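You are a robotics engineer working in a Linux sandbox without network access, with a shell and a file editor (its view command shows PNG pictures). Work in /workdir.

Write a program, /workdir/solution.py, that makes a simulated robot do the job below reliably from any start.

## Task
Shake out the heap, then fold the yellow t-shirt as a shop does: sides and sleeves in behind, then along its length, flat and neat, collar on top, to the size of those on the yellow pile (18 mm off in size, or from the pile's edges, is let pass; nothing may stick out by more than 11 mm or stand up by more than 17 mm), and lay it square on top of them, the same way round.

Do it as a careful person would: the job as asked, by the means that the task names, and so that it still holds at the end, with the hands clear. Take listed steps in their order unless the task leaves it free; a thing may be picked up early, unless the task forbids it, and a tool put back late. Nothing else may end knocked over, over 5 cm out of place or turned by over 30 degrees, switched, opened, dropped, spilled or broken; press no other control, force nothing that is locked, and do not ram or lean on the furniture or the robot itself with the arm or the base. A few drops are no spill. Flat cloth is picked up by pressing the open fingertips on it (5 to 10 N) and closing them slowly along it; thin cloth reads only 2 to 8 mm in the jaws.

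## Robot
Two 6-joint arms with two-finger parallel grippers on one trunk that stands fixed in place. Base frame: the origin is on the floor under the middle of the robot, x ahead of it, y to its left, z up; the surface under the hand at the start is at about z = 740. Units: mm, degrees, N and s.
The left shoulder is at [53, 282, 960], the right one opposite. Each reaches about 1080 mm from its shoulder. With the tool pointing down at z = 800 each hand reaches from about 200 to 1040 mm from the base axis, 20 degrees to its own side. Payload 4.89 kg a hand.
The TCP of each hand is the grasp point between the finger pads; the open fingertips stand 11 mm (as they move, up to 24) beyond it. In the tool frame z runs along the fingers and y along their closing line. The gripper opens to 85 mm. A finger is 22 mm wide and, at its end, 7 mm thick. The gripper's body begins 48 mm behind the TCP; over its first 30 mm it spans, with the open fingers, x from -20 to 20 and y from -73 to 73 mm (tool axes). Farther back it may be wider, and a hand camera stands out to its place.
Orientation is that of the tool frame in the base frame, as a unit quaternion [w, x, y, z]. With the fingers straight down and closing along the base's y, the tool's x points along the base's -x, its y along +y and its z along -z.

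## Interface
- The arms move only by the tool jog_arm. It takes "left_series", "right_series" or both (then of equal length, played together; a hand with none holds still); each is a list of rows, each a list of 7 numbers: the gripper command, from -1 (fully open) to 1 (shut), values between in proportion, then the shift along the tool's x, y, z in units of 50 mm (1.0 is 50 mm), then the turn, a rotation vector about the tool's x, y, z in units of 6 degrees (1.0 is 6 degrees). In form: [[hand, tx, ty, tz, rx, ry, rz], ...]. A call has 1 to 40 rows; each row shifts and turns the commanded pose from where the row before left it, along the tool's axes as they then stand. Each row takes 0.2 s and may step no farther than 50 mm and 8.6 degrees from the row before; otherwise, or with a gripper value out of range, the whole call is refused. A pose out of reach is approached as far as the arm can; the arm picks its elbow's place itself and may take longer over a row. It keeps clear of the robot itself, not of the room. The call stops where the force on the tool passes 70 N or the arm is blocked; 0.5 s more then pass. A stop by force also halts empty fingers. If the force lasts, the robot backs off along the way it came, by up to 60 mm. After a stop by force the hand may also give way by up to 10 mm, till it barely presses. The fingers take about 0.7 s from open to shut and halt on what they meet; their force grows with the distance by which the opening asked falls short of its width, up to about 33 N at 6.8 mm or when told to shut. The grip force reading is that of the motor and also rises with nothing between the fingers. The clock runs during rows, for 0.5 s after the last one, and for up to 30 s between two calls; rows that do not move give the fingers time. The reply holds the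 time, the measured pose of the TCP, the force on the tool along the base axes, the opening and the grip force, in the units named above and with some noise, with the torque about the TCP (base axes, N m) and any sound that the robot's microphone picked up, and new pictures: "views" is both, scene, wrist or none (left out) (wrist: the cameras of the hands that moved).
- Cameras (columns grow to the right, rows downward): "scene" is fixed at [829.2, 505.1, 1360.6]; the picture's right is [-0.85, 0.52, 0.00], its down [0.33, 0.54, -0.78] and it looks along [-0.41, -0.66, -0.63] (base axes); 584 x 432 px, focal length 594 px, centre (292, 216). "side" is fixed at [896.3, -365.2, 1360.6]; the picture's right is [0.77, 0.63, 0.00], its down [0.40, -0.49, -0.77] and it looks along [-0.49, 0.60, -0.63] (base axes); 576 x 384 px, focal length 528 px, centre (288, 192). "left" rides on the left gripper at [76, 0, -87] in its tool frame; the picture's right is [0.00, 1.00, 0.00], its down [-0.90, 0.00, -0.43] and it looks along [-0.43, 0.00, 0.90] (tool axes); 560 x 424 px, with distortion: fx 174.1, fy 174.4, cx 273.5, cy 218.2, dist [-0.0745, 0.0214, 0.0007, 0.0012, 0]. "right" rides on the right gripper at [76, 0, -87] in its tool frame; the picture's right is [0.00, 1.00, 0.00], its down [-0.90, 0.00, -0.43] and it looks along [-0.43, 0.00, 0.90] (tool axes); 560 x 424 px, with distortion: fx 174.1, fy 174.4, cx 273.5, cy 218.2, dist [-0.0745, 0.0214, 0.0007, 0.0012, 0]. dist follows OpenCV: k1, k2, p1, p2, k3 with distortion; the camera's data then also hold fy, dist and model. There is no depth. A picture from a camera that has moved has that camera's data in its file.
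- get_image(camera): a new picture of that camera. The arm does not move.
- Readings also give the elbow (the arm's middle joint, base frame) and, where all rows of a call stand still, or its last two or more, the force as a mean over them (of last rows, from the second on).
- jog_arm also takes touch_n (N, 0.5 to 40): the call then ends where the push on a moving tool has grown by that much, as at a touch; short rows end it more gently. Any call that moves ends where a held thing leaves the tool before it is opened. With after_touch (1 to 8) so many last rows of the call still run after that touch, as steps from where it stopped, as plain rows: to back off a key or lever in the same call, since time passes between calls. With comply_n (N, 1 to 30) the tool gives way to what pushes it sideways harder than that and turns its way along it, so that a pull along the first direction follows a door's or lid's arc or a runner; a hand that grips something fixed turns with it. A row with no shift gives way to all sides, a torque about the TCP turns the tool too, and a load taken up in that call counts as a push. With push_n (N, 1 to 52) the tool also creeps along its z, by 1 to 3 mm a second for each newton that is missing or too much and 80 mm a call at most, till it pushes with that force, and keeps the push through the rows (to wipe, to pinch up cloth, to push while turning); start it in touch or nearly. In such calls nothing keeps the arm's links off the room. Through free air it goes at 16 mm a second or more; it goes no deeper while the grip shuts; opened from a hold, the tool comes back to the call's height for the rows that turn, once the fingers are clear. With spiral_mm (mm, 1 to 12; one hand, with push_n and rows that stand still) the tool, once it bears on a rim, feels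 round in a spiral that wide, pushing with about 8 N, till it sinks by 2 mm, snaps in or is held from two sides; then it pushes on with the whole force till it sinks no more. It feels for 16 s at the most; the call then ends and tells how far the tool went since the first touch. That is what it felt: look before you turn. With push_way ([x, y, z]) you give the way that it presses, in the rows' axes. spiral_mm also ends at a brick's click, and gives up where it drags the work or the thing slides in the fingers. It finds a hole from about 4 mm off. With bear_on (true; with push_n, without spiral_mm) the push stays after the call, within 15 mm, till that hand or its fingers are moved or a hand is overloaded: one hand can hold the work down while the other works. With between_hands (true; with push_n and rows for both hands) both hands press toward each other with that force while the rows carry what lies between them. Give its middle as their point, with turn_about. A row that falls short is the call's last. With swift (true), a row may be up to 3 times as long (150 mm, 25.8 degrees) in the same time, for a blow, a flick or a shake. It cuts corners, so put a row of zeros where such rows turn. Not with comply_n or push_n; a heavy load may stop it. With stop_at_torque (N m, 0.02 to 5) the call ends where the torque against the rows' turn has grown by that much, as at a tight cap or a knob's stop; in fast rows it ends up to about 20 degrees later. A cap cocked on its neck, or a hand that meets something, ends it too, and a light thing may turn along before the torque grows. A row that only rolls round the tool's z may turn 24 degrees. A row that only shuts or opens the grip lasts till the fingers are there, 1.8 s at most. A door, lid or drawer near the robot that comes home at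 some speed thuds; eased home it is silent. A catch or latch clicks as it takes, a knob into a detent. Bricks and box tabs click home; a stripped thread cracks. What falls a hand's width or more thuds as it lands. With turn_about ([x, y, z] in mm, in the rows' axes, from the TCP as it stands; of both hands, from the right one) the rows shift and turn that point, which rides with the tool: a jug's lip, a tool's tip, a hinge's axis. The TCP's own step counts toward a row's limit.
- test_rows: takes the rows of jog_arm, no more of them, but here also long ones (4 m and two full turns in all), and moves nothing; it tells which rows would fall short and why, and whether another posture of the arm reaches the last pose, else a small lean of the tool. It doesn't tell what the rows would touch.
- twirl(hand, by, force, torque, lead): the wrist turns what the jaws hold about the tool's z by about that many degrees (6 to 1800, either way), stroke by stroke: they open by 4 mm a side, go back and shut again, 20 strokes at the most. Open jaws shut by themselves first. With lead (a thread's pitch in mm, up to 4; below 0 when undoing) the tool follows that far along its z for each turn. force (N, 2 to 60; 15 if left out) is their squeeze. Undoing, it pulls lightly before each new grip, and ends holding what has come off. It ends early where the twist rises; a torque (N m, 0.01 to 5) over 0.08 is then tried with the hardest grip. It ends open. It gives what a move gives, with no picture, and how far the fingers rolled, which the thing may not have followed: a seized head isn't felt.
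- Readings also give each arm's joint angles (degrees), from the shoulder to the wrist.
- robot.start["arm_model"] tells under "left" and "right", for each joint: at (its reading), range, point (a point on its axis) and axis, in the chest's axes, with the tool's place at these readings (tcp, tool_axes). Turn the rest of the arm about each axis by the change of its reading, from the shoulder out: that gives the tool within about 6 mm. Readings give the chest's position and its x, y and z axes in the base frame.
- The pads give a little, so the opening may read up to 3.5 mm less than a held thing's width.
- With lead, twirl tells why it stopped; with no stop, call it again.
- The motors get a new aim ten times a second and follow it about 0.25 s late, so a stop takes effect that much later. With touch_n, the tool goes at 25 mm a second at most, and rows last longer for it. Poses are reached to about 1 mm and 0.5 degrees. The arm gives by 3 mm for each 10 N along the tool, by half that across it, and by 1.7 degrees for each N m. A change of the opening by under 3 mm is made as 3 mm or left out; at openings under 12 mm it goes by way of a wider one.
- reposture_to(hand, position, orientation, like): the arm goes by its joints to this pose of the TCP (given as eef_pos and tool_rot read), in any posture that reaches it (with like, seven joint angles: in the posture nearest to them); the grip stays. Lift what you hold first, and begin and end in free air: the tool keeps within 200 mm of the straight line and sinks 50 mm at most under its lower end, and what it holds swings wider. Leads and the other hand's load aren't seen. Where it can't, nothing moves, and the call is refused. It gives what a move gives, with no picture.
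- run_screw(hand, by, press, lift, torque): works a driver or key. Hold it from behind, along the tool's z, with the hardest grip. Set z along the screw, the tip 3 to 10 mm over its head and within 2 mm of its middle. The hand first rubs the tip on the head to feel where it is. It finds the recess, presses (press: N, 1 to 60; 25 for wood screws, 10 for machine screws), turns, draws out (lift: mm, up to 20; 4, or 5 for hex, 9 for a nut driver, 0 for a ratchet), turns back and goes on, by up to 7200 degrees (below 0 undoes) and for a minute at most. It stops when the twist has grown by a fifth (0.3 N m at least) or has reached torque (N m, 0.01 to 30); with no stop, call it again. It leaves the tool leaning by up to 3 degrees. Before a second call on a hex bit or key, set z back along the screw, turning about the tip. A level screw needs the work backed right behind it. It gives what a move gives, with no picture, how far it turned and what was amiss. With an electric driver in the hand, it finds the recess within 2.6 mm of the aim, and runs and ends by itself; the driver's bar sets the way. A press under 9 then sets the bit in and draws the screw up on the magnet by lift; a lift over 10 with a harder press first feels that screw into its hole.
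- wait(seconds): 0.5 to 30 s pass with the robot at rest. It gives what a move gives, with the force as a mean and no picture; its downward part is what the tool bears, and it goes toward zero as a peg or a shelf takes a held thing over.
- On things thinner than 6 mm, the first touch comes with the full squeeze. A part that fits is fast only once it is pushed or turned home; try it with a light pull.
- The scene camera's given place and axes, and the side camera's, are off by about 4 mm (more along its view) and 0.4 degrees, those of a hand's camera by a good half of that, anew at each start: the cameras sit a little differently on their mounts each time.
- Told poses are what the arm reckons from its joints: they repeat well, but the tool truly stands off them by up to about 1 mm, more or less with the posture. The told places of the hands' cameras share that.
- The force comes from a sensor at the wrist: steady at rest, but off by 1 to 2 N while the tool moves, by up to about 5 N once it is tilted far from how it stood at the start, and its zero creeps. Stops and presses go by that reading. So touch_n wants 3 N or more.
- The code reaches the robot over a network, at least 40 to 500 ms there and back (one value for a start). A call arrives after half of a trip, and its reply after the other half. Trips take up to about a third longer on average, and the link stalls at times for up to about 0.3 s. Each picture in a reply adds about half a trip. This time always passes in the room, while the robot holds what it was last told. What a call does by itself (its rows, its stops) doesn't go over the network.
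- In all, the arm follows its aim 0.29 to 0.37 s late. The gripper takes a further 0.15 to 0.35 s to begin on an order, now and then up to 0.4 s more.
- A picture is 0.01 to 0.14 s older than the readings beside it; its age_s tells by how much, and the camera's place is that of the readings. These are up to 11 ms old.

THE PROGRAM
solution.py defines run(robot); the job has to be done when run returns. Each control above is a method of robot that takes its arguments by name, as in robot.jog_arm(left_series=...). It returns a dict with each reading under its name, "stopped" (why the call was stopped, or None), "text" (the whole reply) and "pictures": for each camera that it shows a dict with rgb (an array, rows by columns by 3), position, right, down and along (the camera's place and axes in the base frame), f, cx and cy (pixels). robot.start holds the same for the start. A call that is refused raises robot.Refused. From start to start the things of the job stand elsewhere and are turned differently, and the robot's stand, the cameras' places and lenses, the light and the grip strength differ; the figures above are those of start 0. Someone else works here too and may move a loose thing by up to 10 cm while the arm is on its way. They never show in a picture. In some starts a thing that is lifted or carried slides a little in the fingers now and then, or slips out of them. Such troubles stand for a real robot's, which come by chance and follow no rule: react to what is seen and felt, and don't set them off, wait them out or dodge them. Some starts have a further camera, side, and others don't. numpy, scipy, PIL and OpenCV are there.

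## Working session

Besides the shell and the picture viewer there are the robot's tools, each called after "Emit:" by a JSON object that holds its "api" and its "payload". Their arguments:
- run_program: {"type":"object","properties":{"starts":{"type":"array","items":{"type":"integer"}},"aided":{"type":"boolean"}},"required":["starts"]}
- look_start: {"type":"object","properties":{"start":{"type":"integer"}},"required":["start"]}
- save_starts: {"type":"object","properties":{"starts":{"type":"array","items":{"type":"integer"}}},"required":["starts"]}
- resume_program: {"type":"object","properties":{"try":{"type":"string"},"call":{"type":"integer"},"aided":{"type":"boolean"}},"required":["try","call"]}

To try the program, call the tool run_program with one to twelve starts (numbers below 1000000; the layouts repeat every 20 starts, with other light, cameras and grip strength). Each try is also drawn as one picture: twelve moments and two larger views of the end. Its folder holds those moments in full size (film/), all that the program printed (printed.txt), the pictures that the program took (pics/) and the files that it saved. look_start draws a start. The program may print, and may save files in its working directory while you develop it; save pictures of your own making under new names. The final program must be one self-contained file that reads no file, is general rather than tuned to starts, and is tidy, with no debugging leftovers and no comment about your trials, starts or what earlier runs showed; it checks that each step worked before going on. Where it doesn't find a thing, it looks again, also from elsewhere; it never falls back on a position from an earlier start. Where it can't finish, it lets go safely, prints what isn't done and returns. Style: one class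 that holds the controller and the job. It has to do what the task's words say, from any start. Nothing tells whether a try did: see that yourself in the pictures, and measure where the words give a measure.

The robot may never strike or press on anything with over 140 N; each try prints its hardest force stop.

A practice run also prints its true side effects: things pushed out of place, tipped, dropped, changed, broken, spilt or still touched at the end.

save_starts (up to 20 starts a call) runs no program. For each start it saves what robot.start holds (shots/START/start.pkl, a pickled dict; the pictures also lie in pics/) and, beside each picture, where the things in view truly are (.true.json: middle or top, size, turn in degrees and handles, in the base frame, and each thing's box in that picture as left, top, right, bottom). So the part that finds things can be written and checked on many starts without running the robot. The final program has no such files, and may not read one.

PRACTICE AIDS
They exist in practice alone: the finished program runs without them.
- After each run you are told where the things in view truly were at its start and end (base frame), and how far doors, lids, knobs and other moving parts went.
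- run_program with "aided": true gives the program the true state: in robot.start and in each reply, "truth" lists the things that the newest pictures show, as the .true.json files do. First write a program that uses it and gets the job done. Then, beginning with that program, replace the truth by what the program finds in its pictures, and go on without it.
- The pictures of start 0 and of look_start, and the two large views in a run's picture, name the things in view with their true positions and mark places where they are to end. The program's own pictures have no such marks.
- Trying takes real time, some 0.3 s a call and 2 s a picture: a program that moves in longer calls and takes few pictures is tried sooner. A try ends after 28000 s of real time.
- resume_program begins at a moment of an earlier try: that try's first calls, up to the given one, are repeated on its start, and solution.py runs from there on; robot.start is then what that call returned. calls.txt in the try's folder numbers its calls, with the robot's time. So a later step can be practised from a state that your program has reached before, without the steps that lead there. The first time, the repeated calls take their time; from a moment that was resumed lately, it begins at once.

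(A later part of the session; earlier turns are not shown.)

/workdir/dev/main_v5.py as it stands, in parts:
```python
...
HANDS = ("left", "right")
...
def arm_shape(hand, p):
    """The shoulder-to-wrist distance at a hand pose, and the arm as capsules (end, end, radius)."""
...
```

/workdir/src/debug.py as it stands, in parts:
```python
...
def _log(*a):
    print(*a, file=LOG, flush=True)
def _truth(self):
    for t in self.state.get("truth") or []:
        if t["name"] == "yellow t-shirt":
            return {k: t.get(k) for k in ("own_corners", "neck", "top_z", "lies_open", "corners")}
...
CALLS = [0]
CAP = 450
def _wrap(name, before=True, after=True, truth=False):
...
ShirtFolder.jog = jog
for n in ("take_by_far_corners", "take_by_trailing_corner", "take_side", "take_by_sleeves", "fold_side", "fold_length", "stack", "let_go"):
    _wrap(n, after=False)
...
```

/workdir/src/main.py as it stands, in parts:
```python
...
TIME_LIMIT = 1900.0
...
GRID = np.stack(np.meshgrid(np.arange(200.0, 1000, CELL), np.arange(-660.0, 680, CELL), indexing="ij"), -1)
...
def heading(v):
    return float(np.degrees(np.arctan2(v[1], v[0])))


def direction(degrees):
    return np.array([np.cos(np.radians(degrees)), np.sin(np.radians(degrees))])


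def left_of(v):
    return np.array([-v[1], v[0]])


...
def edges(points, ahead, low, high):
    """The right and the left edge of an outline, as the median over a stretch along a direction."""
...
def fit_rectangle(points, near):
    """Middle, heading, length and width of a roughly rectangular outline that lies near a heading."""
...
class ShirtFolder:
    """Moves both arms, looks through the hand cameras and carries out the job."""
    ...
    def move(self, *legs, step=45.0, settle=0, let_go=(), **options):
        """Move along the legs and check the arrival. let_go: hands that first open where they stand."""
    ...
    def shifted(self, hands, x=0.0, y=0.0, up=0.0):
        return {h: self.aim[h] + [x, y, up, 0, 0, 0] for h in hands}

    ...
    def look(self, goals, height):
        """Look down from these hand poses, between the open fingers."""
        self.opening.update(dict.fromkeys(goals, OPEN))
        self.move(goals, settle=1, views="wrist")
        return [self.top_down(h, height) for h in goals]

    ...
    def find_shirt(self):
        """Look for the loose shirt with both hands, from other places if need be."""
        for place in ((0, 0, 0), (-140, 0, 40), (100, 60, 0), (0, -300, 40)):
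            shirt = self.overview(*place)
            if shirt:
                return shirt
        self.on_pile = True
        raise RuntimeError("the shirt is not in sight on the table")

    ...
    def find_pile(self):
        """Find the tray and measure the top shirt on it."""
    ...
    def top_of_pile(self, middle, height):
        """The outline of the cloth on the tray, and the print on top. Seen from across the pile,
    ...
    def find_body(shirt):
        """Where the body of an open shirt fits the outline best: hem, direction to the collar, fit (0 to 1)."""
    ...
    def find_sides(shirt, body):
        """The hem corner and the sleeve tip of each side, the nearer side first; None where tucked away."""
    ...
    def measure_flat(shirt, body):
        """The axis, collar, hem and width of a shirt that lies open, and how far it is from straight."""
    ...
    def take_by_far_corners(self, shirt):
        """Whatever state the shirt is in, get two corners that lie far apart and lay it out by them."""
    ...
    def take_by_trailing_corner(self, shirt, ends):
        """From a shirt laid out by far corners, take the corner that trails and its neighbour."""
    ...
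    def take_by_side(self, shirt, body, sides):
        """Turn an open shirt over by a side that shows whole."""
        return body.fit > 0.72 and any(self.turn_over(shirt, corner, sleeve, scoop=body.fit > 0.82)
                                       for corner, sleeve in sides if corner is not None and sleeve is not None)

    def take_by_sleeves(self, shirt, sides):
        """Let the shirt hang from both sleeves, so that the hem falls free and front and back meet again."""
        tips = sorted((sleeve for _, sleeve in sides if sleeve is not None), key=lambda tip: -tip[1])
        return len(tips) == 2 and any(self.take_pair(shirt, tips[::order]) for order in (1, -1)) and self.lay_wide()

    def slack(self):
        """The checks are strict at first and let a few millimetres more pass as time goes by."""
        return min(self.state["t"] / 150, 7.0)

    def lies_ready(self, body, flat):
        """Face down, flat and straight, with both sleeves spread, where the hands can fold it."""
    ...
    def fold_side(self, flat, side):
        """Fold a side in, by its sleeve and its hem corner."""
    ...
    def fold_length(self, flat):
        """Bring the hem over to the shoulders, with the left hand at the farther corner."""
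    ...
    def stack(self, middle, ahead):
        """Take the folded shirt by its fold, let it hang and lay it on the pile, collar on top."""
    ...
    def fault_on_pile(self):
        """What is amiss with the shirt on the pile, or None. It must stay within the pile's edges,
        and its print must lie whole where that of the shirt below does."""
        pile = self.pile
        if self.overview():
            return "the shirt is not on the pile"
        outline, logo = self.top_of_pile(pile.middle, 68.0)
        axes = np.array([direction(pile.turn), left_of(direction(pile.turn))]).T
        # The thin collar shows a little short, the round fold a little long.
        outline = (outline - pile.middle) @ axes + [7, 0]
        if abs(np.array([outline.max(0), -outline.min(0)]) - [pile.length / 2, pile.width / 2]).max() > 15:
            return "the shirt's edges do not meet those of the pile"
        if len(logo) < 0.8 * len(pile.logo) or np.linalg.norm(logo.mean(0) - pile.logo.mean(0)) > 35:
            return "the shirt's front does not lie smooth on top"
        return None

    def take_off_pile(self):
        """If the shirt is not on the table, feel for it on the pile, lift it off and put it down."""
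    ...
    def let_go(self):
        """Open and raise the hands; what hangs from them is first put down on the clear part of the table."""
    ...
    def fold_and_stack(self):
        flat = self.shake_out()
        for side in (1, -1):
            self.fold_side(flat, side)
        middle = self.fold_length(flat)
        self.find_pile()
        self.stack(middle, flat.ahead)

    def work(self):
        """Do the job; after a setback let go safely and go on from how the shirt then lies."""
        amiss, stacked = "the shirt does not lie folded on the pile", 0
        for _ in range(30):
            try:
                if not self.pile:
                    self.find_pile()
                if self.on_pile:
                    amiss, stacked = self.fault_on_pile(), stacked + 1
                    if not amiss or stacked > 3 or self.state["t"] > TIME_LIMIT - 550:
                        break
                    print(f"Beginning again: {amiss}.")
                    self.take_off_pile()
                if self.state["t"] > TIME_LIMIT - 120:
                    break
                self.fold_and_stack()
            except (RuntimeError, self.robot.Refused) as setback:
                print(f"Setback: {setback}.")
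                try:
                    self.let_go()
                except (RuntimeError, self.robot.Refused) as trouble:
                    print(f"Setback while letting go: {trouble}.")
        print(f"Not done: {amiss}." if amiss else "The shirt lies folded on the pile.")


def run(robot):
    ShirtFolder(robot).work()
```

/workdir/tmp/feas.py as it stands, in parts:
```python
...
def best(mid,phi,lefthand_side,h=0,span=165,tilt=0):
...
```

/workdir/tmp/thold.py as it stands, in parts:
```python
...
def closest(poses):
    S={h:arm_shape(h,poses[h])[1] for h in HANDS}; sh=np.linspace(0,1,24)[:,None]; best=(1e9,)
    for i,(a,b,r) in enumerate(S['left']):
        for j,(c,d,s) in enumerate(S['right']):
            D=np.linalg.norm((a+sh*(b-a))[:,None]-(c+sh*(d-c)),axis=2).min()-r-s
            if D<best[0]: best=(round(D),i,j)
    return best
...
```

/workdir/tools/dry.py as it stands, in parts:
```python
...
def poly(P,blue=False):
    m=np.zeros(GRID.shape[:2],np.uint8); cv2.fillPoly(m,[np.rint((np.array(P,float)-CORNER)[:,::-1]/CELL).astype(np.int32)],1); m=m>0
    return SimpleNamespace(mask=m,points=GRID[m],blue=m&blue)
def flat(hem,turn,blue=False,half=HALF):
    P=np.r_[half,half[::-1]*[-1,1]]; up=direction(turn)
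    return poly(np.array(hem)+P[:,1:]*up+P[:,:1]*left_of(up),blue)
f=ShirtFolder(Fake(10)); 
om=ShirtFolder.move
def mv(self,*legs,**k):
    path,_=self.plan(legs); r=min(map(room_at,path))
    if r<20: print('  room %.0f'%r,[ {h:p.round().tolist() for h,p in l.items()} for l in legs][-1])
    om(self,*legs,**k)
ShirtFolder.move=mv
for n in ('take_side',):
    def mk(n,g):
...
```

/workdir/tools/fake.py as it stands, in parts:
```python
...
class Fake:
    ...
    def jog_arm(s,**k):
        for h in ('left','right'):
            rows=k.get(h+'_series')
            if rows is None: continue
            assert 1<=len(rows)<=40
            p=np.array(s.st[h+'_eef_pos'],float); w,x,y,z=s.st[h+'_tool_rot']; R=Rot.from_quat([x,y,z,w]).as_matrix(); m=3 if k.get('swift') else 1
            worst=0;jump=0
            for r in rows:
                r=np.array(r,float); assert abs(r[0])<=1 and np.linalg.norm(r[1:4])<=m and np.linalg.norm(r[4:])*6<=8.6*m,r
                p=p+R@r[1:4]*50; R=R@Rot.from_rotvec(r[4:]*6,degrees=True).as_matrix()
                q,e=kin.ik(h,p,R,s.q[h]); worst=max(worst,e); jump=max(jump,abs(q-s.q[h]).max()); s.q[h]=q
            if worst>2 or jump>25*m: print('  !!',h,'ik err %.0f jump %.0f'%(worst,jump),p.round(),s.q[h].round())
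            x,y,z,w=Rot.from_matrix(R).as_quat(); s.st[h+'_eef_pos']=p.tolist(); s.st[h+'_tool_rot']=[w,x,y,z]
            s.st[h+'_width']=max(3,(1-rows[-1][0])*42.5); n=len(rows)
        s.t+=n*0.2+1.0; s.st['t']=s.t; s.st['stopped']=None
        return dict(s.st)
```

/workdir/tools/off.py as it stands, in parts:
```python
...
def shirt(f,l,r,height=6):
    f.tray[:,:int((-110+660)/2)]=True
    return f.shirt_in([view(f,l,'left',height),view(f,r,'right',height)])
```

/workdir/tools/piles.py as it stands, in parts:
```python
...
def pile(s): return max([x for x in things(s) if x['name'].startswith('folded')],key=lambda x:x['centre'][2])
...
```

```bash
cd /workdir && python - <<'EOF'
s=open('src/main.py').read()
s=s.replace('''        self.on_pile = True
        raise RuntimeError("the shirt is not in sight on the table")''','''        raise RuntimeError("the shirt is not in sight on the table")''')
a=s.index("    def work(self):"); b=s.index("def run(robot):")
s=s[:a]+'''    def work(self):
        """Do the job; after a setback let go safely and go on from how the shirt then lies."""
        amiss = None
        for _ in range(24):
            try:
                if not self.pile:
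                    self.find_pile()
                if self.on_pile:
                    amiss = self.fault_on_pile()
                    if not amiss or self.state["t"] > TIME_LIMIT - 550:
                        break
                    print(f"Beginning again: {amiss}.")
                    self.take_off_pile()
                amiss = "the shirt does not lie folded on the pile"
                if self.state["t"] > TIME_LIMIT - 120:
                    break
                self.fold_and_stack()
            except (RuntimeError, self.robot.Refused) as setback:
                amiss = amiss or str(setback)
                print(f"Setback: {setback}.")
                try:
                    self.let_go()
                except (RuntimeError, self.robot.Refused) as trouble:
                    print(f"Setback while letting go: {trouble}.")
        print(f"Not done: {amiss}." if amiss else "The shirt lies folded on the pile.")


'''+s[b:]
s=s.replace('''        outline, logo = self.top_of_pile(pile.middle, 68.0)
''','''        outline, logo = self.top_of_pile(pile.middle, 68.0)
        self.move(self.shifted(["right"], up=110))
''')
open('src/main.py','w').write(s)

d=open('src/debug.py').read()
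d=d[:d.index('for n in ("take_by_far_corners"')]+'''for n in ("take_by_far_corners", "take_by_trailing_corner", "turn_over", "take_by_sleeves", "fold_side", "fold_length", "stack", "let_go", "take_off_pile"):
    _wrap(n, after=False)
for n in ("pinch", "stretch", "find_body", "find_sides", "measure_flat", "measure_pile", "lies_ready", "measure_packet"):
    _wrap(n, before=False)
for n in ("find_shirt", "look_at_folded", "fault_on_pile"):
    _wrap(n, before=False, truth=True)
_cs = ShirtFolder.check_sides
def check_sides(self, shirt, flat):
    at = flat.collar @ flat.ahead
    found = np.array([edges(shirt.points, flat.ahead, at + s - 12, at + s + 12) for s in (60, 140, 240, 330, 415)])
    chest = found[:3].mean(0)
    _log("   SIDES width-pile %.0f" % (np.ptp(chest) - self.pile.width), ((found - chest) * [-1, 1]).round().T.tolist(), "slack %.1f" % self.slack())
    _cs(self, shirt, flat)
ShirtFolder.check_sides = check_sides
_mp = ShirtFolder.measure_packet
def measure_packet(self, shirt, ahead):
    p = fit_rectangle(shirt.points, heading(ahead))
    across = (shirt.points - p.middle) @ left_of(direction(p.turn))
    _log("   PACKET L %.0f W %.0f out %.0f pile %.0f %.0f" % (p.length, p.width, abs(across).max() - p.width / 2, self.pile.length, self.pile.width))
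    return _mp(self, shirt, ahead)
ShirtFolder.measure_packet = measure_packet
_print = print
def print(*a):
    _print(*a); _log("PRINT", *a)

def run(robot):
    f = ShirtFolder(robot)
    rng = np.random.default_rng(int(abs(robot.start['left_eef_pos'][0]) * 10 + abs(robot.start['right_eef_pos'][1]) * 1000))
    v, drag = int(rng.integers(3)), int(rng.integers(2))
    f.hem_bite, f.hem_lay = ((40, (28, 55, 48)), (28, (30, 55, 40)), (40, (28, 30, 56)))[v]
    f.drag = 25 * drag
    _log("variant", v + 1, "drag", f.drag)
    try:
        f.work()
        _log("DONE t=%.0f" % f.state["t"], _truth(f))
    except TimeoutError as e:
        print("CAP", e)
    except Exception:
        traceback.print_exc()
    _log("END t=%.0f" % f.state["t"], _truth(f))
    piles = [t for t in f.state.get("truth") or [] if t["name"].startswith("folded")]
    if piles: _log("PILE", max(piles, key=lambda t: t["centre"][2]))
'''
d=d.replace("CAP = 450","CAP = 620")
open('src/debug.py','w').write(d)

t=open('tools/dry.py').read()
t=t[:t.index("for n in ('take_side',):")]+'''ShirtFolder.look=lambda self,goals,height=6: (self.move(goals),[])[1]
cur=[None]
ShirtFolder.look_for_shirt=lambda self,goals,height=6: (self.look(goals),cur[0])[1]
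def step(name,fn):
    t=f.robot.t; c=time.process_time(); print('==',name)
    try: r=fn()
    except RuntimeError as e: print('  ERR',e); r=None
    print('   %.0f s, cpu %.1f'%(f.robot.t-t,time.process_time()-c), r if isinstance(r,bool) else ''); f.holding=set(); return r
_fo=ShirtFolder.arch
def arch(self,goals,height,tilt,lean,stroke):
    self.last=(tilt,lean); return _fo(self,goals,height,tilt,lean,stroke)
ShirtFolder.arch=arch
def set_pile(s):
    from piles import pile
    p=pile(s); f.pile=SimpleNamespace(middle=np.array(p['centre'][:2]),turn=p['yaw']+90,length=238,width=210)
    u=direction(f.pile.turn); d=GRID-f.pile.middle; f.tray=(abs(d@u)<140)&(abs(d@left_of(u))<128)
    f.clear=float(np.clip(GRID[f.tray][:,1].max()-8+45,-80,20)); f.lane=float(np.clip(f.clear+240,185,230))
if __name__=='__main__':
  for s in map(int,sys.argv[1:] or (16,11)):
    set_pile(s); clear,lane=f.clear,f.lane; print('################ layout',s,'clear',clear,'lane',lane)
    heap=poly([(511,206),(571,55),(718,72),(637,240)]); cur[0]=poly([(380,130),(880,100),(600,250)]); f.find_shirt()
    ends=step('far',lambda:f.take_by_far_corners(heap))
    for k in (1,-1):
        cur[0]=poly([(780,lane+260),(780,lane-260),(440,lane+k*90)]); f.find_shirt()
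        step('trail corner %d'%k,lambda:f.take_by_trailing_corner(cur[0],[np.array([770,lane+250]),np.array([770,lane-250])]))
    for hem,turn in (((625,clear+480),-90),((625,clear),90),((835,lane),180),((370,lane),0)):
        cur[0]=flat(hem,turn,False); f.find_shirt(); b=f.find_body(cur[0]); fl=f.measure_flat(cur[0],b); print(round(b.fit,2),b.hem.round(),heading(b.up),b.face_up,f.lies_ready(b,fl),fl.sleeves)
        sd=f.find_sides(cur[0],b); step(f'open {turn}',lambda:f.take_by_side(cur[0],b,sd)); f.find_shirt()
        step(f'sleeves {turn}',lambda:bool(f.take_by_sleeves(cur[0],sd)))
    for hem,turn in (((600,clear+490),-82),((660,clear+490),-98),((600,clear),82),((660,clear),98)):
        print('#### fold',hem,turn); up=direction(turn); hem=np.array(hem,float); L=left_of(up)
        cur[0]=flat(hem,turn); f.find_shirt(); fl=f.measure_flat(cur[0],f.find_body(cur[0]))
        for k in (1,-1): step('side',lambda:f.fold_side(fl,k)); print('   ',f.last)
        cur[0]=poly([hem+102*L,hem-102*L,hem+480*up-102*L,hem+480*up+102*L]); mid=step('length',lambda:f.fold_length(fl)); print('   ',f.last)
        cur[0]=poly([hem+244*up+102*L,hem+244*up-102*L,hem+480*up-102*L,hem+480*up+102*L])
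        for f.drag in (0,25): step('stack',lambda:f.stack(hem+358*up,fl.ahead))
    cur[0]=None; step('off pile',f.take_off_pile)
'''
open('tools/dry.py','w').write(t)
EOF
time python tools/dry.py 16 11 2>&1 | tail -190
```

```text
#### fold (660, 410.0) -98
  room 13 {'left': [630.0, 325.0, 370.0, 0.0, 0.0, 0.0], 'right': [630.0, 45.0, 370.0, 0.0, 0.0, 0.0]}
== side
  room -7 {'left': [493.0, 410.0, 8.0, -99.0, 6.0, -1.0], 'right': [369.0, 98.0, 8.0, 81.0, 6.0, -1.0]}
  room 14 {'left': [615.0, 392.0, 20.0, -99.0, -10.0, -14.0], 'right': [624.0, 60.0, 20.0, 81.0, -10.0, 16.0]}
   15 s, cpu 0.9 
    (10, 15)
== side
   17 s, cpu 0.8 
    (25, 0)
== length
  room -35 {'left': [733.0, 384.0, 8.0, -9.0, -21.0, -6.0], 'right': [583.0, 405.0, 8.0, -9.0, 18.0, -12.0]}
  ERR there is no room for the next move
   4 s, cpu 0.4 
    (25, 0)
== stack
  room -3 {'left': [780.0, 185.0, 250.0, 0.0, 0.0, 0.0], 'right': [580.0, -75.0, 250.0, 0.0, 0.0, 0.0]}
  room -3 {'left': [780.0, 185.0, 250.0, 0.0, 0.0, 0.0], 'right': [580.0, -75.0, 250.0, 0.0, 0.0, 0.0]}
  ERR the hands get no hold of the cloth
   46 s, cpu 1.1 
== stack
  room -3 {'left': [780.0, 185.0, 250.0, 0.0, 0.0, 0.0], 'right': [580.0, -75.0, 250.0, 0.0, 0.0, 0.0]}
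  room -3 {'left': [780.0, 185.0, 250.0, 0.0, 0.0, 0.0], 'right': [580.0, -75.0, 250.0, 0.0, 0.0, 0.0]}
  room -3 {'left': [780.0, 185.0, 250.0, 0.0, 0.0, 0.0], 'right': [580.0, -75.0, 250.0, 0.0, 0.0, 0.0]}
  ERR the hands get no hold of the cloth
   50 s, cpu 1.2 
#### fold (600, -80.0) 82
== side
   15 s, cpu 0.4 
    (50, 0)
== side
   17 s, cpu 0.5 
    (50, 0)
== length
  room -27 {'left': [737.0, 340.0, 28.0, -9.0, -14.0, -28.0], 'right': [586.0, 363.0, 28.0, -9.0, 6.0, -31.0]}
  ERR there is no room for the next move
   11 s, cpu 1.7 
    (15, 15)
== stack
  ERR the hands get no hold of the cloth
   49 s, cpu 0.9 
== stack
  ERR the hands get no hold of the cloth
   51 s, cpu 0.9 
#### fold (660, -80.0) 98
  room 1 {'left': [630.0, 325.0, 370.0, 0.0, 0.0, 0.0], 'right': [630.0, 45.0, 370.0, 0.0, 0.0, 0.0]}
== side
   15 s, cpu 0.4 
    (50, 0)
== side
   17 s, cpu 0.5 
    (50, 0)
== length
  room -48 {'left': [674.0, 363.0, 28.0, 9.0, -6.0, -31.0], 'right': [523.0, 340.0, 28.0, 9.0, 14.0, -28.0]}
  ERR there is no room for the next move
   10 s, cpu 1.5 
    (15, 15)
== stack
  ERR the hands get no hold of the cloth
   48 s, cpu 0.9 
== stack
  ERR the hands get no hold of the cloth
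   50 s, cpu 0.9 
== off pile
  room 19 {'right': [450.0, 130.0, 590.0, 90.0, 0.0, 0.0]}
  room 19 {'right': [450.0, 130.0, 590.0, 90.0, 0.0, 0.0]}
  room 0 {'right': [860.0, 130.0, 30.0, 90.0, 0.0, 0.0]}
   28 s, cpu 0.8 
################ layout 11 clear -80.0 lane 185.0
== far
  ERR the shirt is out of reach
   22 s, cpu 0.5 
== trail corner 1
   0 s, cpu 0.2 False
== trail corner -1
  room 13 {'left': [840.0, 276.0, 10.0, -98.0, 0.0, -0.0], 'right': [790.0, -68.0, 10.0, 82.0, 0.0, 0.0]}
   23 s, cpu 0.7 True
1.0 [625. 401.] -90.00000000000001 False True [6044. 5920.]
== open -90
   22 s, cpu 0.8 True
== sleeves -90
  room -4 {'left': [770.0, 455.0, 10.0, -90.0, 0.0, 0.0], 'right': [770.0, -85.0, 10.0, 90.0, 0.0, 0.0]}
   24 s, cpu 1.3 True
1.0 [625. -82.] 90.0 False True [6112. 6028.]
== open 90
  room 13 {'left': [840.0, 280.0, 10.0, -98.0, 0.0, -0.0], 'right': [790.0, -68.0, 10.0, 82.0, 0.0, 0.0]}
   22 s, cpu 0.7 True
== sleeves 90
   0 s, cpu 0.4 False
1.0 [837. 185.] 180.0 False False [6028. 5984.]
== open 180
  room 13 {'left': [840.0, 280.0, 10.0, -98.0, 0.0, -0.0], 'right': [790.0, -68.0, 10.0, 82.0, 0.0, 0.0]}
   27 s, cpu 0.9 True
== sleeves 180
  room -4 {'left': [770.0, 455.0, 10.0, -90.0, 0.0, 0.0], 'right': [770.0, -85.0, 10.0, 90.0, 0.0, 0.0]}
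   20 s, cpu 0.9 True
1.0 [368. 185.] 0.0 False False [5976. 6056.]
== open 0
   26 s, cpu 1.0 True
== sleeves 0
  room -4 {'left': [770.0, 455.0, 10.0, -90.0, 0.0, 0.0], 'right': [770.0, -85.0, 10.0, 90.0, 0.0, 0.0]}
   20 s, cpu 0.9 True
#### fold (600, 410.0) -82
== side
   15 s, cpu 0.7 
    (50, 0)
== side
   17 s, cpu 0.5 
    (50, 0)
== length
  room -47 {'left': [678.0, 405.0, 8.0, 8.0, -19.0, -12.0], 'right': [527.0, 384.0, 8.0, 8.0, 21.0, -6.0]}
  ERR there is no room for the next move
   4 s, cpu 0.3 
    (50, 0)
== stack
  room -31 {'left': [820.0, 185.0, 250.0, 0.0, 0.0, 0.0], 'right': [620.0, -75.0, 250.0, 0.0, 0.0, 0.0]}
  ERR there is no room for the next move
   13 s, cpu 0.4 
== stack
  room -31 {'left': [820.0, 185.0, 250.0, 0.0, 0.0, 0.0], 'right': [620.0, -75.0, 250.0, 0.0, 0.0, 0.0]}
  ERR there is no room for the next move
   0 s, cpu 0.1 
#### fold (660, 410.0) -98
  room 13 {'left': [630.0, 325.0, 370.0, 0.0, 0.0, 0.0], 'right': [630.0, 45.0, 370.0, 0.0, 0.0, 0.0]}
== side
  room -7 {'left': [493.0, 410.0, 8.0, -99.0, 6.0, -1.0], 'right': [369.0, 98.0, 8.0, 81.0, 6.0, -1.0]}
  room 14 {'left': [615.0, 392.0, 20.0, -99.0, -10.0, -14.0], 'right': [624.0, 60.0, 20.0, 81.0, -10.0, 16.0]}
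   15 s, cpu 0.9 
    (10, 15)
== side
   17 s, cpu 0.8 
    (25, 0)
== length
  room -35 {'left': [733.0, 384.0, 8.0, -9.0, -21.0, -6.0], 'right': [583.0, 405.0, 8.0, -9.0, 18.0, -12.0]}
  ERR there is no room for the next move
   4 s, cpu 0.4 
    (25, 0)
== stack
  room -3 {'left': [780.0, 185.0, 250.0, 0.0, 0.0, 0.0], 'right': [580.0, -75.0, 250.0, 0.0, 0.0, 0.0]}
  room -3 {'left': [780.0, 185.0, 250.0, 0.0, 0.0, 0.0], 'right': [580.0, -75.0, 250.0, 0.0, 0.0, 0.0]}
  ERR the hands get no hold of the cloth
   46 s, cpu 1.2 
== stack
  room -3 {'left': [780.0, 185.0, 250.0, 0.0, 0.0, 0.0], 'right': [580.0, -75.0, 250.0, 0.0, 0.0, 0.0]}
  room -3 {'left': [780.0, 185.0, 250.0, 0.0, 0.0, 0.0], 'right': [580.0, -75.0, 250.0, 0.0, 0.0, 0.0]}
  room -3 {'left': [780.0, 185.0, 250.0, 0.0, 0.0, 0.0], 'right': [580.0, -75.0, 250.0, 0.0, 0.0, 0.0]}
  ERR the hands get no hold of the cloth
   50 s, cpu 1.2 
#### fold (600, -80.0) 82
== side
   15 s, cpu 0.4 
    (50, 0)
== side
   17 s, cpu 0.5 
    (50, 0)
== length
  room -27 {'left': [737.0, 340.0, 28.0, -9.0, -14.0, -28.0], 'right': [586.0, 363.0, 28.0, -9.0, 6.0, -31.0]}
  ERR there is no room for the next move
   11 s, cpu 1.7 
    (15, 15)
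== stack
  ERR the hands get no hold of the cloth
   49 s, cpu 0.9 
== stack
  ERR the hands get no hold of the cloth
   51 s, cpu 1.0 
#### fold (660, -80.0) 98
  room 1 {'left': [630.0, 325.0, 370.0, 0.0, 0.0, 0.0], 'right': [630.0, 45.0, 370.0, 0.0, 0.0, 0.0]}
== side
   15 s, cpu 0.4 
    (50, 0)
== side
   17 s, cpu 0.5 
    (50, 0)
== length
  room -48 {'left': [674.0, 363.0, 28.0, 9.0, -6.0, -31.0], 'right': [523.0, 340.0, 28.0, 9.0, 14.0, -28.0]}
  ERR there is no room for the next move
   10 s, cpu 1.5 
    (15, 15)
== stack
  ERR the hands get no hold of the cloth
   48 s, cpu 0.8 
== stack
  ERR the hands get no hold of the cloth
   50 s, cpu 0.8 
== off pile
  room 19 {'right': [450.0, 130.0, 590.0, 90.0, 0.0, 0.0]}
  room 19 {'right': [450.0, 130.0, 590.0, 90.0, 0.0, 0.0]}
  room 0 {'right': [860.0, 130.0, 30.0, 90.0, 0.0, 0.0]}
   28 s, cpu 0.7 
real	0m53.632s
user	0m52.624s
sys	0m0.123s
```

```bash
cd /workdir && diff <(sed -n '/^def arm_shape/,/^def project/p' dev/main_v5.py) <(sed -n '/^def arm_shape/,/^def project/p' src/main.py); head -c 1500 runs/022_start47/calls.txt; echo; grep -n "STOP" runs/02[012]_*/log.txt | cut -c1-330; cat tmp/thold.py | head -40; cat tools/kin.py
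```

```text
17c17
<                 (base + 138 * inward, elbow + 138 * inward, 55), (elbow + 138 * inward, elbow, 58),
---
>                 (base + 138 * inward, elbow + 138 * inward, 55), (elbow + 138 * inward, elbow, 66),
44c44
<     """How much room (mm) is left at these poses: to the other arm, the room and the end of reach."""
---
>     """How much room (mm) is left at these poses: to the other arm, the trunk, the room and the end of reach."""
52c52,54
<     return min(between - 20, shelf, LEFT_LIMIT - spots["left"][:, 1].max(), *(3 * (816 - shapes[h][0]) for h in HANDS))
---
>     trunk = min((np.linalg.norm(spots[h][:, :2], axis=1) - radii[h]).min() for h in HANDS) - TRUNK
>     reach = 3 * (816 - max(shapes[h][0] for h in HANDS))
>     return min(between - 20, trunk, shelf, LEFT_LIMIT - spots["left"][:, 1].max(), reach)
1 1.7 s jog_arm
2 4.4 s jog_arm
3 6.5 s jog_arm
4 8.9 s jog_arm
5 11.1 s jog_arm
6 14.1 s jog_arm
7 18.2 s jog_arm
8 21.9 s jog_arm
9 26.1 s jog_arm
10 28.5 s jog_arm
11 33.5 s jog_arm
12 35.7 s jog_arm
13 38.6 s jog_arm
14 42.0 s jog_arm
15 46.9 s jog_arm
16 50.8 s jog_arm
17 53.9 s jog_arm
18 59.1 s jog_arm
19 61.5 s jog_arm
20 64.3 s jog_arm
21 69.9 s jog_arm
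22 77.0 s jog_arm
23 80.0 s jog_arm
24 81.1 s jog_arm
25 83.5 s jog_arm
26 89.0 s jog_arm
27 91.3 s jog_arm
28 95.6 s jog_arm
29 102.7 s jog_arm
30 111.7 s jog_arm
31 117.7 s jog_arm
32 120.7 s jog_arm
33 122.7 s jog_arm
34 125.2 s jog_arm
35 131.5 s jog_arm
36 133.8 s jog_arm
37 137.6 s jog_arm
38 142.5 s jog_arm
39 145.7 s jog_arm
40 150.7 s jog_arm
41 152.9 s jog_arm
42 154.0 s jog_arm
43 157.3 s jog_arm
44 164.0 s jog_arm
45 166.4 s jog_arm
46 170.2 s jog_arm
47 175.1 s jog_arm
48 180.4 s jog_arm
49 185.3 s jog_arm
50 187.3 s jog_arm
51 188.5 s jog_arm
52 191.7 s jog_arm
53 198.7 s jog_arm
54 201.0 s jog_arm
55 204.9 s jog_arm
56 209.8 s jog_arm
57 212.9 s jog_arm
58 216.9 s jog_arm
59 218.0 s jog_arm
60 221.2 s jog_arm
61 228.2 s jog_arm
62 231.6 s jog_arm
63 235.3 s jog_arm
64 240.3 s jog_arm
65 243.6 s jog_arm
66 247.8 s jog_arm
67 251.1 s jog_arm
68 257.3 s jog_arm
69 259.8 s jog_arm
70 263.5 s jog_arm
71 271.1 s jog_arm
72 284.0 s jog_arm
73 286.4 s jog_arm
74 291.3 s jog_arm
75 293.8 s jog_arm
76 297.3 s jog_arm
77 302.8 s jog_arm
78 307.3 s jog_arm
79 311.9 s jog_arm
80 314.2 s jog_arm
81 319.3 s jog_arm
82
runs/020_start0/log.txt:23:   STOP c39 stopped in row 15 (right hand): the arm was blocked; the commanded pose is now the measured one [] [0.3, -0.2, -1.2] [0.3, -0.3, 0.2]
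runs/020_start1/log.txt:23:   STOP c40 stopped in row 16 (right hand): the arm was blocked; the commanded pose is now the measured one [] [0.3, -0.5, 0.1] [-0.2, 0.0, 0.6]
runs/020_start1/log.txt:45:   STOP c76 stopped in row 17 (right hand): the arm was blocked; the commanded pose is now the measured one [] [-0.2, -0.3, -0.1] [-0.6, -0.5, 0.4]
runs/021_start31/log.txt:43:   STOP c62 stopped in row 5 (left hand): the arm was blocked (arm near the other arm); the commanded pose is now the measured one ['left hand out of reach, approached as far as the arm can: row 4 (row 4: the arm would meet the other arm; short by 6.0 mm and 0.0 degrees)'] [-1.4, 0.2, 0.9] [-0.7, 1.2,
runs/021_start31/log.txt:53:   STOP c72 stopped in row 8 (right hand): the held thing left the tool; the commanded pose is now the measured one [] [0.0, -1.4, -0.8] [0.4, 0.2, -0.5]
runs/021_start31/log.txt:62:   STOP c80 stopped in row 13 (right hand): the force on the tool passed its limit at 70 N (the readings are from after the stop); the commanded pose is now the measured one [] [-0.2, -1.1, -0.1] [-0.1, -0.2, 2.5]
runs/021_start31/log.txt:67:   STOP c83 stopped in row 14 (right hand): the force on the tool passed its limit at 70 N (the readings are from after the stop); the commanded pose is now the measured one [] [0.2, -0.5, -0.5] [0.8, 0.5, 0.4]
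runs/021_start36/log.txt:74:   STOP c101 None ['right hand out of reach, approached as far as the arm can: row 4 (row 4: the arm would meet the other arm; short by 4.0 mm and 1.0 degrees)'] [-0.3, 0.1, -0.6] [0.1, 0.3, -0.9]
runs/022_start40/log.txt:67:   STOP c102 stopped in row 6 (right hand): the arm was blocked (arm near the robot's body); the commanded pose is now the measured one ["right hand out of reach, approached as far as the arm can: row 6 (row 6: the arm would meet the robot's body; short by 4.0 mm and 1.0 degrees)"] [-0.7, 1.3, 0.4] [0
runs/022_start40/log.txt:76:   STOP c111 stopped in row 8 (right hand): the force on the tool passed its limit at 70 N (the readings are from after the stop); the commanded pose is now the measured one [] [0.0, -0.3, -0.1] [-0.9, 0.5, -0.6]
runs/022_start47/log.txt:66:   STOP c73 None ['right hand out of reach, approached as far as the arm can: row 6 (row 6: the arm would meet the other arm; short by 36.0 mm and 2.0 degrees)'] [-0.5, 0.2, 0.1] [0.7, -1.4, -0.1]
runs/022_start58/log.txt:64:   STOP c85 None ['right hand out of reach, approached as far as the arm can: row 6 (row 6: the arm would meet the other arm; short by 15.0 mm and 1.0 degrees)'] [-0.6, 0.0, -0.6] [0.3, 0.8, 0.2]
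import sys; sys.path.insert(0,'/workdir/tools')
from dry import *
np.set_printoptions(suppress=True,linewidth=200)
def closest(poses):
    S={h:arm_shape(h,poses[h])[1] for h in HANDS}; sh=np.linspace(0,1,24)[:,None]; best=(1e9,)
    for i,(a,b,r) in enumerate(S['left']):
        for j,(c,d,s) in enumerate(S['right']):
            D=np.linalg.norm((a+sh*(b-a))[:,None]-(c+sh*(d-c)),axis=2).min()-r-s
            if D<best[0]: best=(round(D),i,j)
    return best
for name,lane,tips in (('47 fail',185,[(349,254),(879,277)]),('58 fail',190,[(375,311),(866,299)]),('43 ok',185,[(345,213),(876,276)]),('47 ok',185,[(366,249),(886,275)])):
    f.lane=lane; f.holding=set(); f.aim={h: pose((630, lane + 140 * SIDE[h]), 370) for h in HANDS}
    got={}
    def pinch(spots,*a,**k): got.update(spots)
    f.pinch=pinch
    tips=np.array(tips,float); P=poly([tips[0],tips[0]+[120,-100],tips[1]+[-120,-100],tips[1],tips[1]+[-120,80],tips[0]+[120,80]])
    ok=f.take_pair(P,tips[::-1])
    if not ok: print(name,'no'); continue
    f.aim={h:in_reach(h,got[h]) for h in HANDS}; print(name,{h:p.round() for h,p in f.aim.items()})
    legs=f.roomy(f.lifts(f.aim,380)); path=f.plan(legs)[0]
    print([closest(p) for p in path[:10]]); print([round(room_at(p)) for p in path]); print({h:p.round() for h,p in path[5].items()})
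import numpy as np, pickle
from scipy.spatial.transform import Rotation as Rot
S=pickle.load(open('/workdir/shots/0/start.pkl','rb'))
M=S['arm_model']; CH=np.array([0,0,960.])
IDX=[0,1,3,4,5,6]
def rot(axis,deg): return Rot.from_euler(axis,deg,degrees=True).as_matrix()
DOWN=np.diag([-1.,1,-1])
def tool(yaw=0,pitch=0,roll=0): return rot('z',yaw)@rot('y',-pitch)@rot('z',roll)@DOWN
def q0(h): return np.array(M[h]['at'])[IDX]
def fk(h,q):
    m=M[h]; R=np.eye(3); t=np.zeros(3); pts=[];axs=[]
    for k,i in enumerate(IDX):
        a=np.array(m['axis'][i]); p=np.array(m['point'][i])
        pts.append(R@p+t+CH); axs.append(R@a)
        r=Rot.from_rotvec(a/np.linalg.norm(a)*np.radians(q[k]-m['at'][i])).as_matrix()
        t=R@(p-r@p)+t; R=R@r
    return R@np.array(m['tcp'])+t+CH, R@np.array(m['tool_axes']).T, np.array(pts), np.array(axs)
def ik(h,p,Rt,q):
    q=q.copy(); rng=np.array(M[h]['range'])[IDX]
    for it in range(60):
        P,R,pts,axs=fk(h,q)
        e=np.r_[p-P,200*Rot.from_matrix(Rt@R.T).as_rotvec()]
        if np.linalg.norm(e)<0.2: break
        J=np.vstack([np.cross(axs,P-pts).T,200*axs.T])
        dq=np.degrees(np.linalg.solve(J.T@J+100*np.eye(6),J.T@e))
        dq*=min(1,15/np.abs(dq).max())
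        q=np.clip(q+dq,rng[:,0],rng[:,1])
    return q,np.linalg.norm(e)
def follow(h,ways,q=None,verbose=True):
    q=q0(h) if q is None else q
    for p,Rt in ways:
        P,R,_,_=fk(h,q); w=Rot.from_matrix(R.T@Rt).as_rotvec(); p=np.array(p,float)
        n=int(max(np.linalg.norm(p-P)/50,np.degrees(np.linalg.norm(w))/8))+1; worst=0; mx=0
        for k in range(1,n+1):
            q2,e=ik(h,P+(p-P)*k/n,R@Rot.from_rotvec(w*k/n).as_matrix(),q); mx=max(mx,np.abs(q2-q).max()); q=q2; worst=max(worst,e)
        if verbose: print(h,p,'q',q.round(0),'err %.0f worst %.0f maxstep %.0f'%(e,worst,mx),'pts',fk(h,q)[2][2:].round(0).tolist())
    return q,e

def links(h,p,R):
    """closed form: returns stretch, elbow, wrist1, wrist2, wrist3, q5"""
    s=1 if h=='left' else -1
    base=np.array([60,420*s,960.])
    W=np.asarray(p,float)-242*R[:,2]
    d=(W-base)[:2]; r=np.linalg.norm(d)
    a=np.arctan2(d[1],d[0])+s*np.arcsin(min(133/r,1))
    e=np.array([np.cos(a),np.sin(a),0]); n=np.array([-np.sin(a),np.cos(a),0])
    ax=np.cross(R[:,2],n); sn=np.linalg.norm(ax); ax/=sn
    w2=W-100*ax; w1=w2+s*127*n
    u,v=(w1-base)@e,w1[2]-base[2]; D=np.hypot(u,v)
    c=np.clip((425**2+D*D-392**2)/(2*425*D),-1,1); t=np.arctan2(v,u)+np.arccos(c)
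    el=base+425*(np.cos(t)*e+np.array([0,0,np.sin(t)]))
    return D,el,w1,w2,W,np.degrees(np.arcsin(sn))
```

```bash
cd /workdir && python - <<'EOF'
t=open('tools/dry.py').read()
t=t.replace("""    if r<20: print('  room %.0f'%r,""","""    if r<20: print('  room %.0f'%r,closest(min(path,key=room_at)),""")
t=t.replace("f=ShirtFolder(Fake(10)); ","""def closest(poses):
    S={h:arm_shape(h,poses[h])[1] for h in HANDS}; sh=np.linspace(0,1,24)[:,None]; best=(1e9,)
    for i,(a,b,r) in enumerate(S['left']):
        for j,(c,d,s) in enumerate(S['right']):
            D=np.linalg.norm((a+sh*(b-a))[:,None]-(c+sh*(d-c)),axis=2).min()-r-s
            if D<best[0]: best=(round(D),i,j)
    return best
f=ShirtFolder(Fake(10)); """)
open('tools/dry.py','w').write(t)
t=open('tools/fake.py').read()
t=t.replace("max(3,(1-rows","max(6,(1-rows")
open('tools/fake.py','w').write(t)
EOF
python tools/dry.py 11 2>&1 | grep -v "^   [0-9]* s" | tail -60 | cut -c1-200; grep -h "> fold_length\|< lies_ready True" -B1 runs/02[12]*/log.txt | grep "measure_flat" | cut -c1-150; grep -n "def fold_length" -A22 dev/main_v5.py;  grep -n "def pinch_end" -A16 dev/main_v5.py; grep -n "def lies_ready" -A12 dev/main_v5.py
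```

```text
  room -47 (82, 7, 3) {'left': [317.0, -290.0, 60.0, -74.0, 8.0, -29.0], 'right': [359.0, -437.0, 60.0, 106.0, 0.0, 0.0]}
  ERR there is no room for the next move
== stack
  room -47 (82, 7, 3) {'left': [317.0, -290.0, 60.0, -74.0, 8.0, -29.0], 'right': [359.0, -437.0, 60.0, 106.0, 0.0, 0.0]}
  ERR there is no room for the next move
#### fold (660, 410.0) -98
== side
  room -7 (188, 3, 5) {'left': [493.0, 410.0, 8.0, -99.0, 6.0, -1.0], 'right': [369.0, 98.0, 8.0, 81.0, 6.0, -1.0]}
  room 14 (218, 1, 5) {'left': [615.0, 392.0, 20.0, -99.0, -10.0, -14.0], 'right': [624.0, 60.0, 20.0, 81.0, -10.0, 16.0]}
    (10, 15)
== side
    (25, 0)
== length
  room -35 (107, 0, 5) {'left': [733.0, 384.0, 8.0, -9.0, -21.0, -6.0], 'right': [583.0, 405.0, 8.0, -9.0, 18.0, -12.0]}
  ERR there is no room for the next move
    (25, 0)
== stack
  room -47 (82, 7, 3) {'left': [317.0, -291.0, 60.0, -74.0, 8.0, -29.0], 'right': [360.0, -437.0, 60.0, 106.0, 0.0, 0.0]}
  ERR there is no room for the next move
== stack
  room -47 (82, 7, 3) {'left': [317.0, -291.0, 60.0, -74.0, 8.0, -29.0], 'right': [360.0, -437.0, 60.0, 106.0, 0.0, 0.0]}
  ERR there is no room for the next move
#### fold (600, -80.0) 82
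== side
    (50, 0)
== side
    (50, 0)
== length
  room -27 (77, 8, 7) {'left': [737.0, 340.0, 28.0, -9.0, -14.0, -28.0], 'right': [586.0, 363.0, 28.0, -9.0, 6.0, -31.0]}
  ERR there is no room for the next move
    (15, 15)
== stack
  room -3 (16, 0, 5) {'left': [600.0, 136.0, 310.0, -90.0, 0.0, -12.0], 'right': [600.0, -16.0, 310.0, 90.0, 0.0, 12.0]}
  room -47 (82, 7, 3) {'left': [317.0, -291.0, 60.0, -74.0, 8.0, -29.0], 'right': [360.0, -437.0, 60.0, 106.0, 0.0, 0.0]}
  ERR there is no room for the next move
== stack
  room -3 (16, 0, 5) {'left': [600.0, 136.0, 310.0, -90.0, 0.0, -12.0], 'right': [600.0, -16.0, 310.0, 90.0, 0.0, 12.0]}
  room -47 (82, 7, 3) {'left': [317.0, -291.0, 60.0, -74.0, 8.0, -29.0], 'right': [360.0, -437.0, 60.0, 106.0, 0.0, 0.0]}
  ERR there is no room for the next move
#### fold (660, -80.0) 98
== side
    (50, 0)
== side
    (50, 0)
== length
  room -48 (73, 8, 7) {'left': [674.0, 363.0, 28.0, 9.0, -6.0, -31.0], 'right': [523.0, 340.0, 28.0, 9.0, 14.0, -28.0]}
  ERR there is no room for the next move
    (15, 15)
== stack
  room -13 (75, 0, 5) {'left': [600.0, 136.0, 310.0, -90.0, 0.0, -12.0], 'right': [600.0, -16.0, 310.0, 90.0, 0.0, 12.0]}
  room -47 (82, 7, 3) {'left': [317.0, -291.0, 60.0, -74.0, 8.0, -29.0], 'right': [359.0, -437.0, 60.0, 106.0, 0.0, 0.0]}
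  ERR there is no room for the next move
== stack
  room -13 (75, 0, 5) {'left': [600.0, 136.0, 310.0, -90.0, 0.0, -12.0], 'right': [600.0, -16.0, 310.0, 90.0, 0.0, 12.0]}
  room -47 (82, 7, 3) {'left': [317.0, -291.0, 60.0, -74.0, 8.0, -29.0], 'right': [359.0, -437.0, 60.0, 106.0, 0.0, 0.0]}
  ERR there is no room for the next move
== off pile
  room 19 (219, 2, 6) {'right': [450.0, 130.0, 590.0, 90.0, 0.0, 0.0]}
  room 19 (219, 2, 6) {'right': [450.0, 130.0, 590.0, 90.0, 0.0, 0.0]}
  room 0 (181, 4, 7) {'right': [860.0, 130.0, 30.0, 90.0, 0.0, 0.0]}
[t=176 c49] < measure_flat {'collar': [631.0, 376.0], 'ahead': [0.0, -1.0], 'lengths': [456.0, 457.0, 460.0], 'widths': [351.0, 345.0], 'slant': 0.31,
[t=218 c60] < measure_flat {'collar': [595.0, -41.0], 'ahead': [0.08, 1.0], 'lengths': [470.0, 451.0, 455.0], 'widths': [347.0, 333.0], 'slant': -0.81
[t=148 c42] < measure_flat {'collar': [620.0, 387.0], 'ahead': [0.01, -1.0], 'lengths': [445.0, 454.0, 465.0], 'widths': [336.0, 337.0], 'slant': -0.4
[t=327 c87] < measure_flat {'collar': [615.0, 382.0], 'ahead': [0.05, -1.0], 'lengths': [462.0, 471.0, 472.0], 'widths': [342.0, 339.0], 'slant': -0.5
[t=151 c41] < measure_flat {'collar': [602.0, 382.0], 'ahead': [0.04, -1.0], 'lengths': [452.0, 461.0, 467.0], 'widths': [345.0, 339.0], 'slant': -1.9
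[t=144 c41] < measure_flat {'collar': [610.0, -52.0], 'ahead': [0.03, 1.0], 'lengths': [477.0, 482.0, 486.0], 'widths': [345.0, 344.0], 'slant': -0.83
[t=169 c42] < measure_flat {'collar': [611.0, 14.0], 'ahead': [0.04, 1.0], 'lengths': [470.0, 478.0, 482.0], 'widths': [343.0, 342.0], 'slant': -1.91,
[t=376 c89] < measure_flat {'collar': [627.0, 4.0], 'ahead': [0.01, 1.0], 'lengths': [477.0, 481.0, 479.0], 'widths': [343.0, 339.0], 'slant': 0.7, 's
[t=276 c71] < measure_flat {'collar': [618.0, -26.0], 'ahead': [0.03, 1.0], 'lengths': [462.0, 469.0, 475.0], 'widths': [341.0, 344.0], 'slant': -1.05
[t=308 c81] < measure_flat {'collar': [618.0, -55.0], 'ahead': [0.0, 1.0], 'lengths': [469.0, 458.0, 448.0], 'widths': [350.0, 337.0], 'slant': -1.28,
[t=294 c77] < measure_flat {'collar': [623.0, -42.0], 'ahead': [0.06, 1.0], 'lengths': [476.0, 477.0, 478.0], 'widths': [352.0, 347.0], 'slant': 0.87,
[t=148 c43] < measure_flat {'collar': [611.0, 16.0], 'ahead': [0.05, 1.0], 'lengths': [475.0, 476.0, 471.0], 'widths': [339.0, 345.0], 'slant': 1.77, 
[t=204 c59] < measure_flat {'collar': [600.0, 18.0], 'ahead': [0.07, 1.0], 'lengths': [478.0, 470.0, 451.0], 'widths': [335.0, 335.0], 'slant': 3.36, 
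[t=160 c41] < measure_flat {'collar': [631.0, -52.0], 'ahead': [0.01, 1.0], 'lengths': [469.0, 477.0, 473.0], 'widths': [348.0, 344.0], 'slant': -0.12
[t=299 c85] < measure_flat {'collar': [636.0, 367.0], 'ahead': [-0.01, -1.0], 'lengths': [461.0, 464.0, 461.0], 'widths': [344.0, 347.0], 'slant': 1.5
[t=229 c64] < measure_flat {'collar': [630.0, -44.0], 'ahead': [0.01, 1.0], 'lengths': [445.0, 445.0, 458.0], 'widths': [343.0, 327.0], 'slant': 0.59,
[t=256 c72] < measure_flat {'collar': [639.0, -53.0], 'ahead': [-0.01, 1.0], 'lengths': [461.0, 450.0, 447.0], 'widths': [344.0, 334.0], 'slant': -0.7
[t=342 c89] < measure_flat {'collar': [606.0, 377.0], 'ahead': [0.09, -1.0], 'lengths': [468.0, 473.0, 474.0], 'widths': [346.0, 340.0], 'slant': -1.5
[t=264 c70] < measure_flat {'collar': [609.0, 386.0], 'ahead': [0.06, -1.0], 'lengths': [467.0, 473.0, 474.0], 'widths': [350.0, 345.0], 'slant': -1.1
[t=162 c43] < measure_flat {'collar': [604.0, -52.0], 'ahead': [0.05, 1.0], 'lengths': [477.0, 479.0, 480.0], 'widths': [329.0, 335.0], 'slant': 1.61,
[t=338 c91] < measure_flat {'collar': [608.0, 352.0], 'ahead': [0.14, -0.99], 'lengths': [469.0, 477.0, 484.0], 'widths': [348.0, 341.0], 'slant': -0.
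[t=159 c41] < measure_flat {'collar': [617.0, 13.0], 'ahead': [0.03, 1.0], 'lengths': [468.0, 473.0, 476.0], 'widths': [343.0, 344.0], 'slant': -0.13,
[t=225 c56] < measure_flat {'collar': [603.0, 18.0], 'ahead': [0.07, 1.0], 'lengths': [475.0, 478.0, 478.0], 'widths': [338.0, 336.0], 'slant': 0.97, 
[t=273 c74] < measure_flat {'collar': [586.0, 409.0], 'ahead': [0.07, -1.0], 'lengths': [457.0, 467.0, 477.0], 'widths': [345.0, 345.0], 'slant': -0.7
806:    def fold_length(self, shirt, ahead):
807-        """Bring the hem over to the shoulders, with the left hand at the farther corner."""
808-        collar = np.percentile(shirt.points @ ahead, 0.1)
809-        middle = edges(shirt.points, ahead, collar + 50, collar + 200).mean() * left_of(ahead)
810-        away = left_of(ahead) * np.sign(left_of(ahead)[0])
811-        self.pinch_end(sorted(self.end_points(shirt, ahead, 28), key=lambda p: -p[0]), ahead, [heading(away)] * 2, 40, 9)
812-        along = 2 * (collar + self.pile.length + 9) - np.mean([self.aim[h][:2] @ ahead for h in HANDS])
813-        self.fold_over({h: along * ahead + middle + SIDE[h] * self.span() / 2 * away for h in HANDS}, 24, 30)
814-        return middle + (collar + self.pile.length / 2) * ahead
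815-
816-    # ---- stacking ----
817-
818-    def measure_packet(self, middle, ahead):
819-        shirt = self.look_at_folded(middle, 250)
820-        packet = fit_rectangle(shirt.points, heading(ahead))
821-        packet.grips = self.end_points(shirt, direction(packet.turn), 27)
822-        return packet
823-
824-    def stack(self, packet):
825-        """Take the folded shirt by its fold, let it hang and lay it on the pile, collar on top."""
826-        ahead = direction(packet.turn)
827-        self.pinch_end(packet.grips, ahead, [packet.turn - 90 * SIDE[h] for h in HANDS], 36, tilt=6)
828-        span = self.span()
795:    def pinch_end(self, points, ahead, rolls, bite, tilt=0.0):
796-        """Scoop up all the layers at two points of an end (for the left and the right hand)."""
797-        width = bite + 6
798-        apart = unit(points[0] - points[1])
799-        for lean in (10, 15, 20):
800-            spots = {h: pose(point - (bite - width / 2) * ahead, 0, roll, -tilt * ahead - SIDE[h] * lean * apart)
801-                     for h, point, roll in zip(HANDS, points, rolls)}
802-            if self.room_along(self.approach(spots)) > 25:
803-                break
804-        self.pinch(spots, width, dict.fromkeys(HANDS, -ahead))
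805-
806-    def fold_length(self, shirt, ahead):
807-        """Bring the hem over to the shoulders, with the left hand at the farther corner."""
808-        collar = np.percentile(shirt.points @ ahead, 0.1)
809-        middle = edges(shirt.points, ahead, collar + 50, collar + 200).mean() * left_of(ahead)
810-        away = left_of(ahead) * np.sign(left_of(ahead)[0])
811-        self.pinch_end(sorted(self.end_points(shirt, ahead, 28), key=lambda p: -p[0]), ahead, [heading(away)] * 2, 40, 9)
686:    def lies_ready(self, body, flat, lenience):
687-        """Face down, flat and straight, with both sleeves spread, where the hands can fold it."""
688-        if not flat or body.face_up or body.fit < 0.9 - 0.02 * lenience:
689-            return False
690-        middle = flat.collar + BODY_LENGTH / 2 * flat.ahead
691-        return (abs(flat.ahead[0]) < 0.25 and abs(middle[0] - FOLD_X) < 50 and abs(middle[1] - self.clear - 240) < 50
692-                and flat.lengths.min() > BODY_LENGTH - 32 - 6 * lenience and np.ptp(flat.lengths) < 32 + 6 * lenience
693-                and flat.widths.min() > BODY_WIDTH - 30 - 5 * lenience and abs(flat.slant) < 7 + lenience
694-                and flat.sleeves.min() > 4000 - 700 * lenience)
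695-
696-    def shake_out(self):
697-        """Work the shirt, step by step, from whatever state it is in till it lies ready to be folded."""
698-        ends, lays = None, []
```

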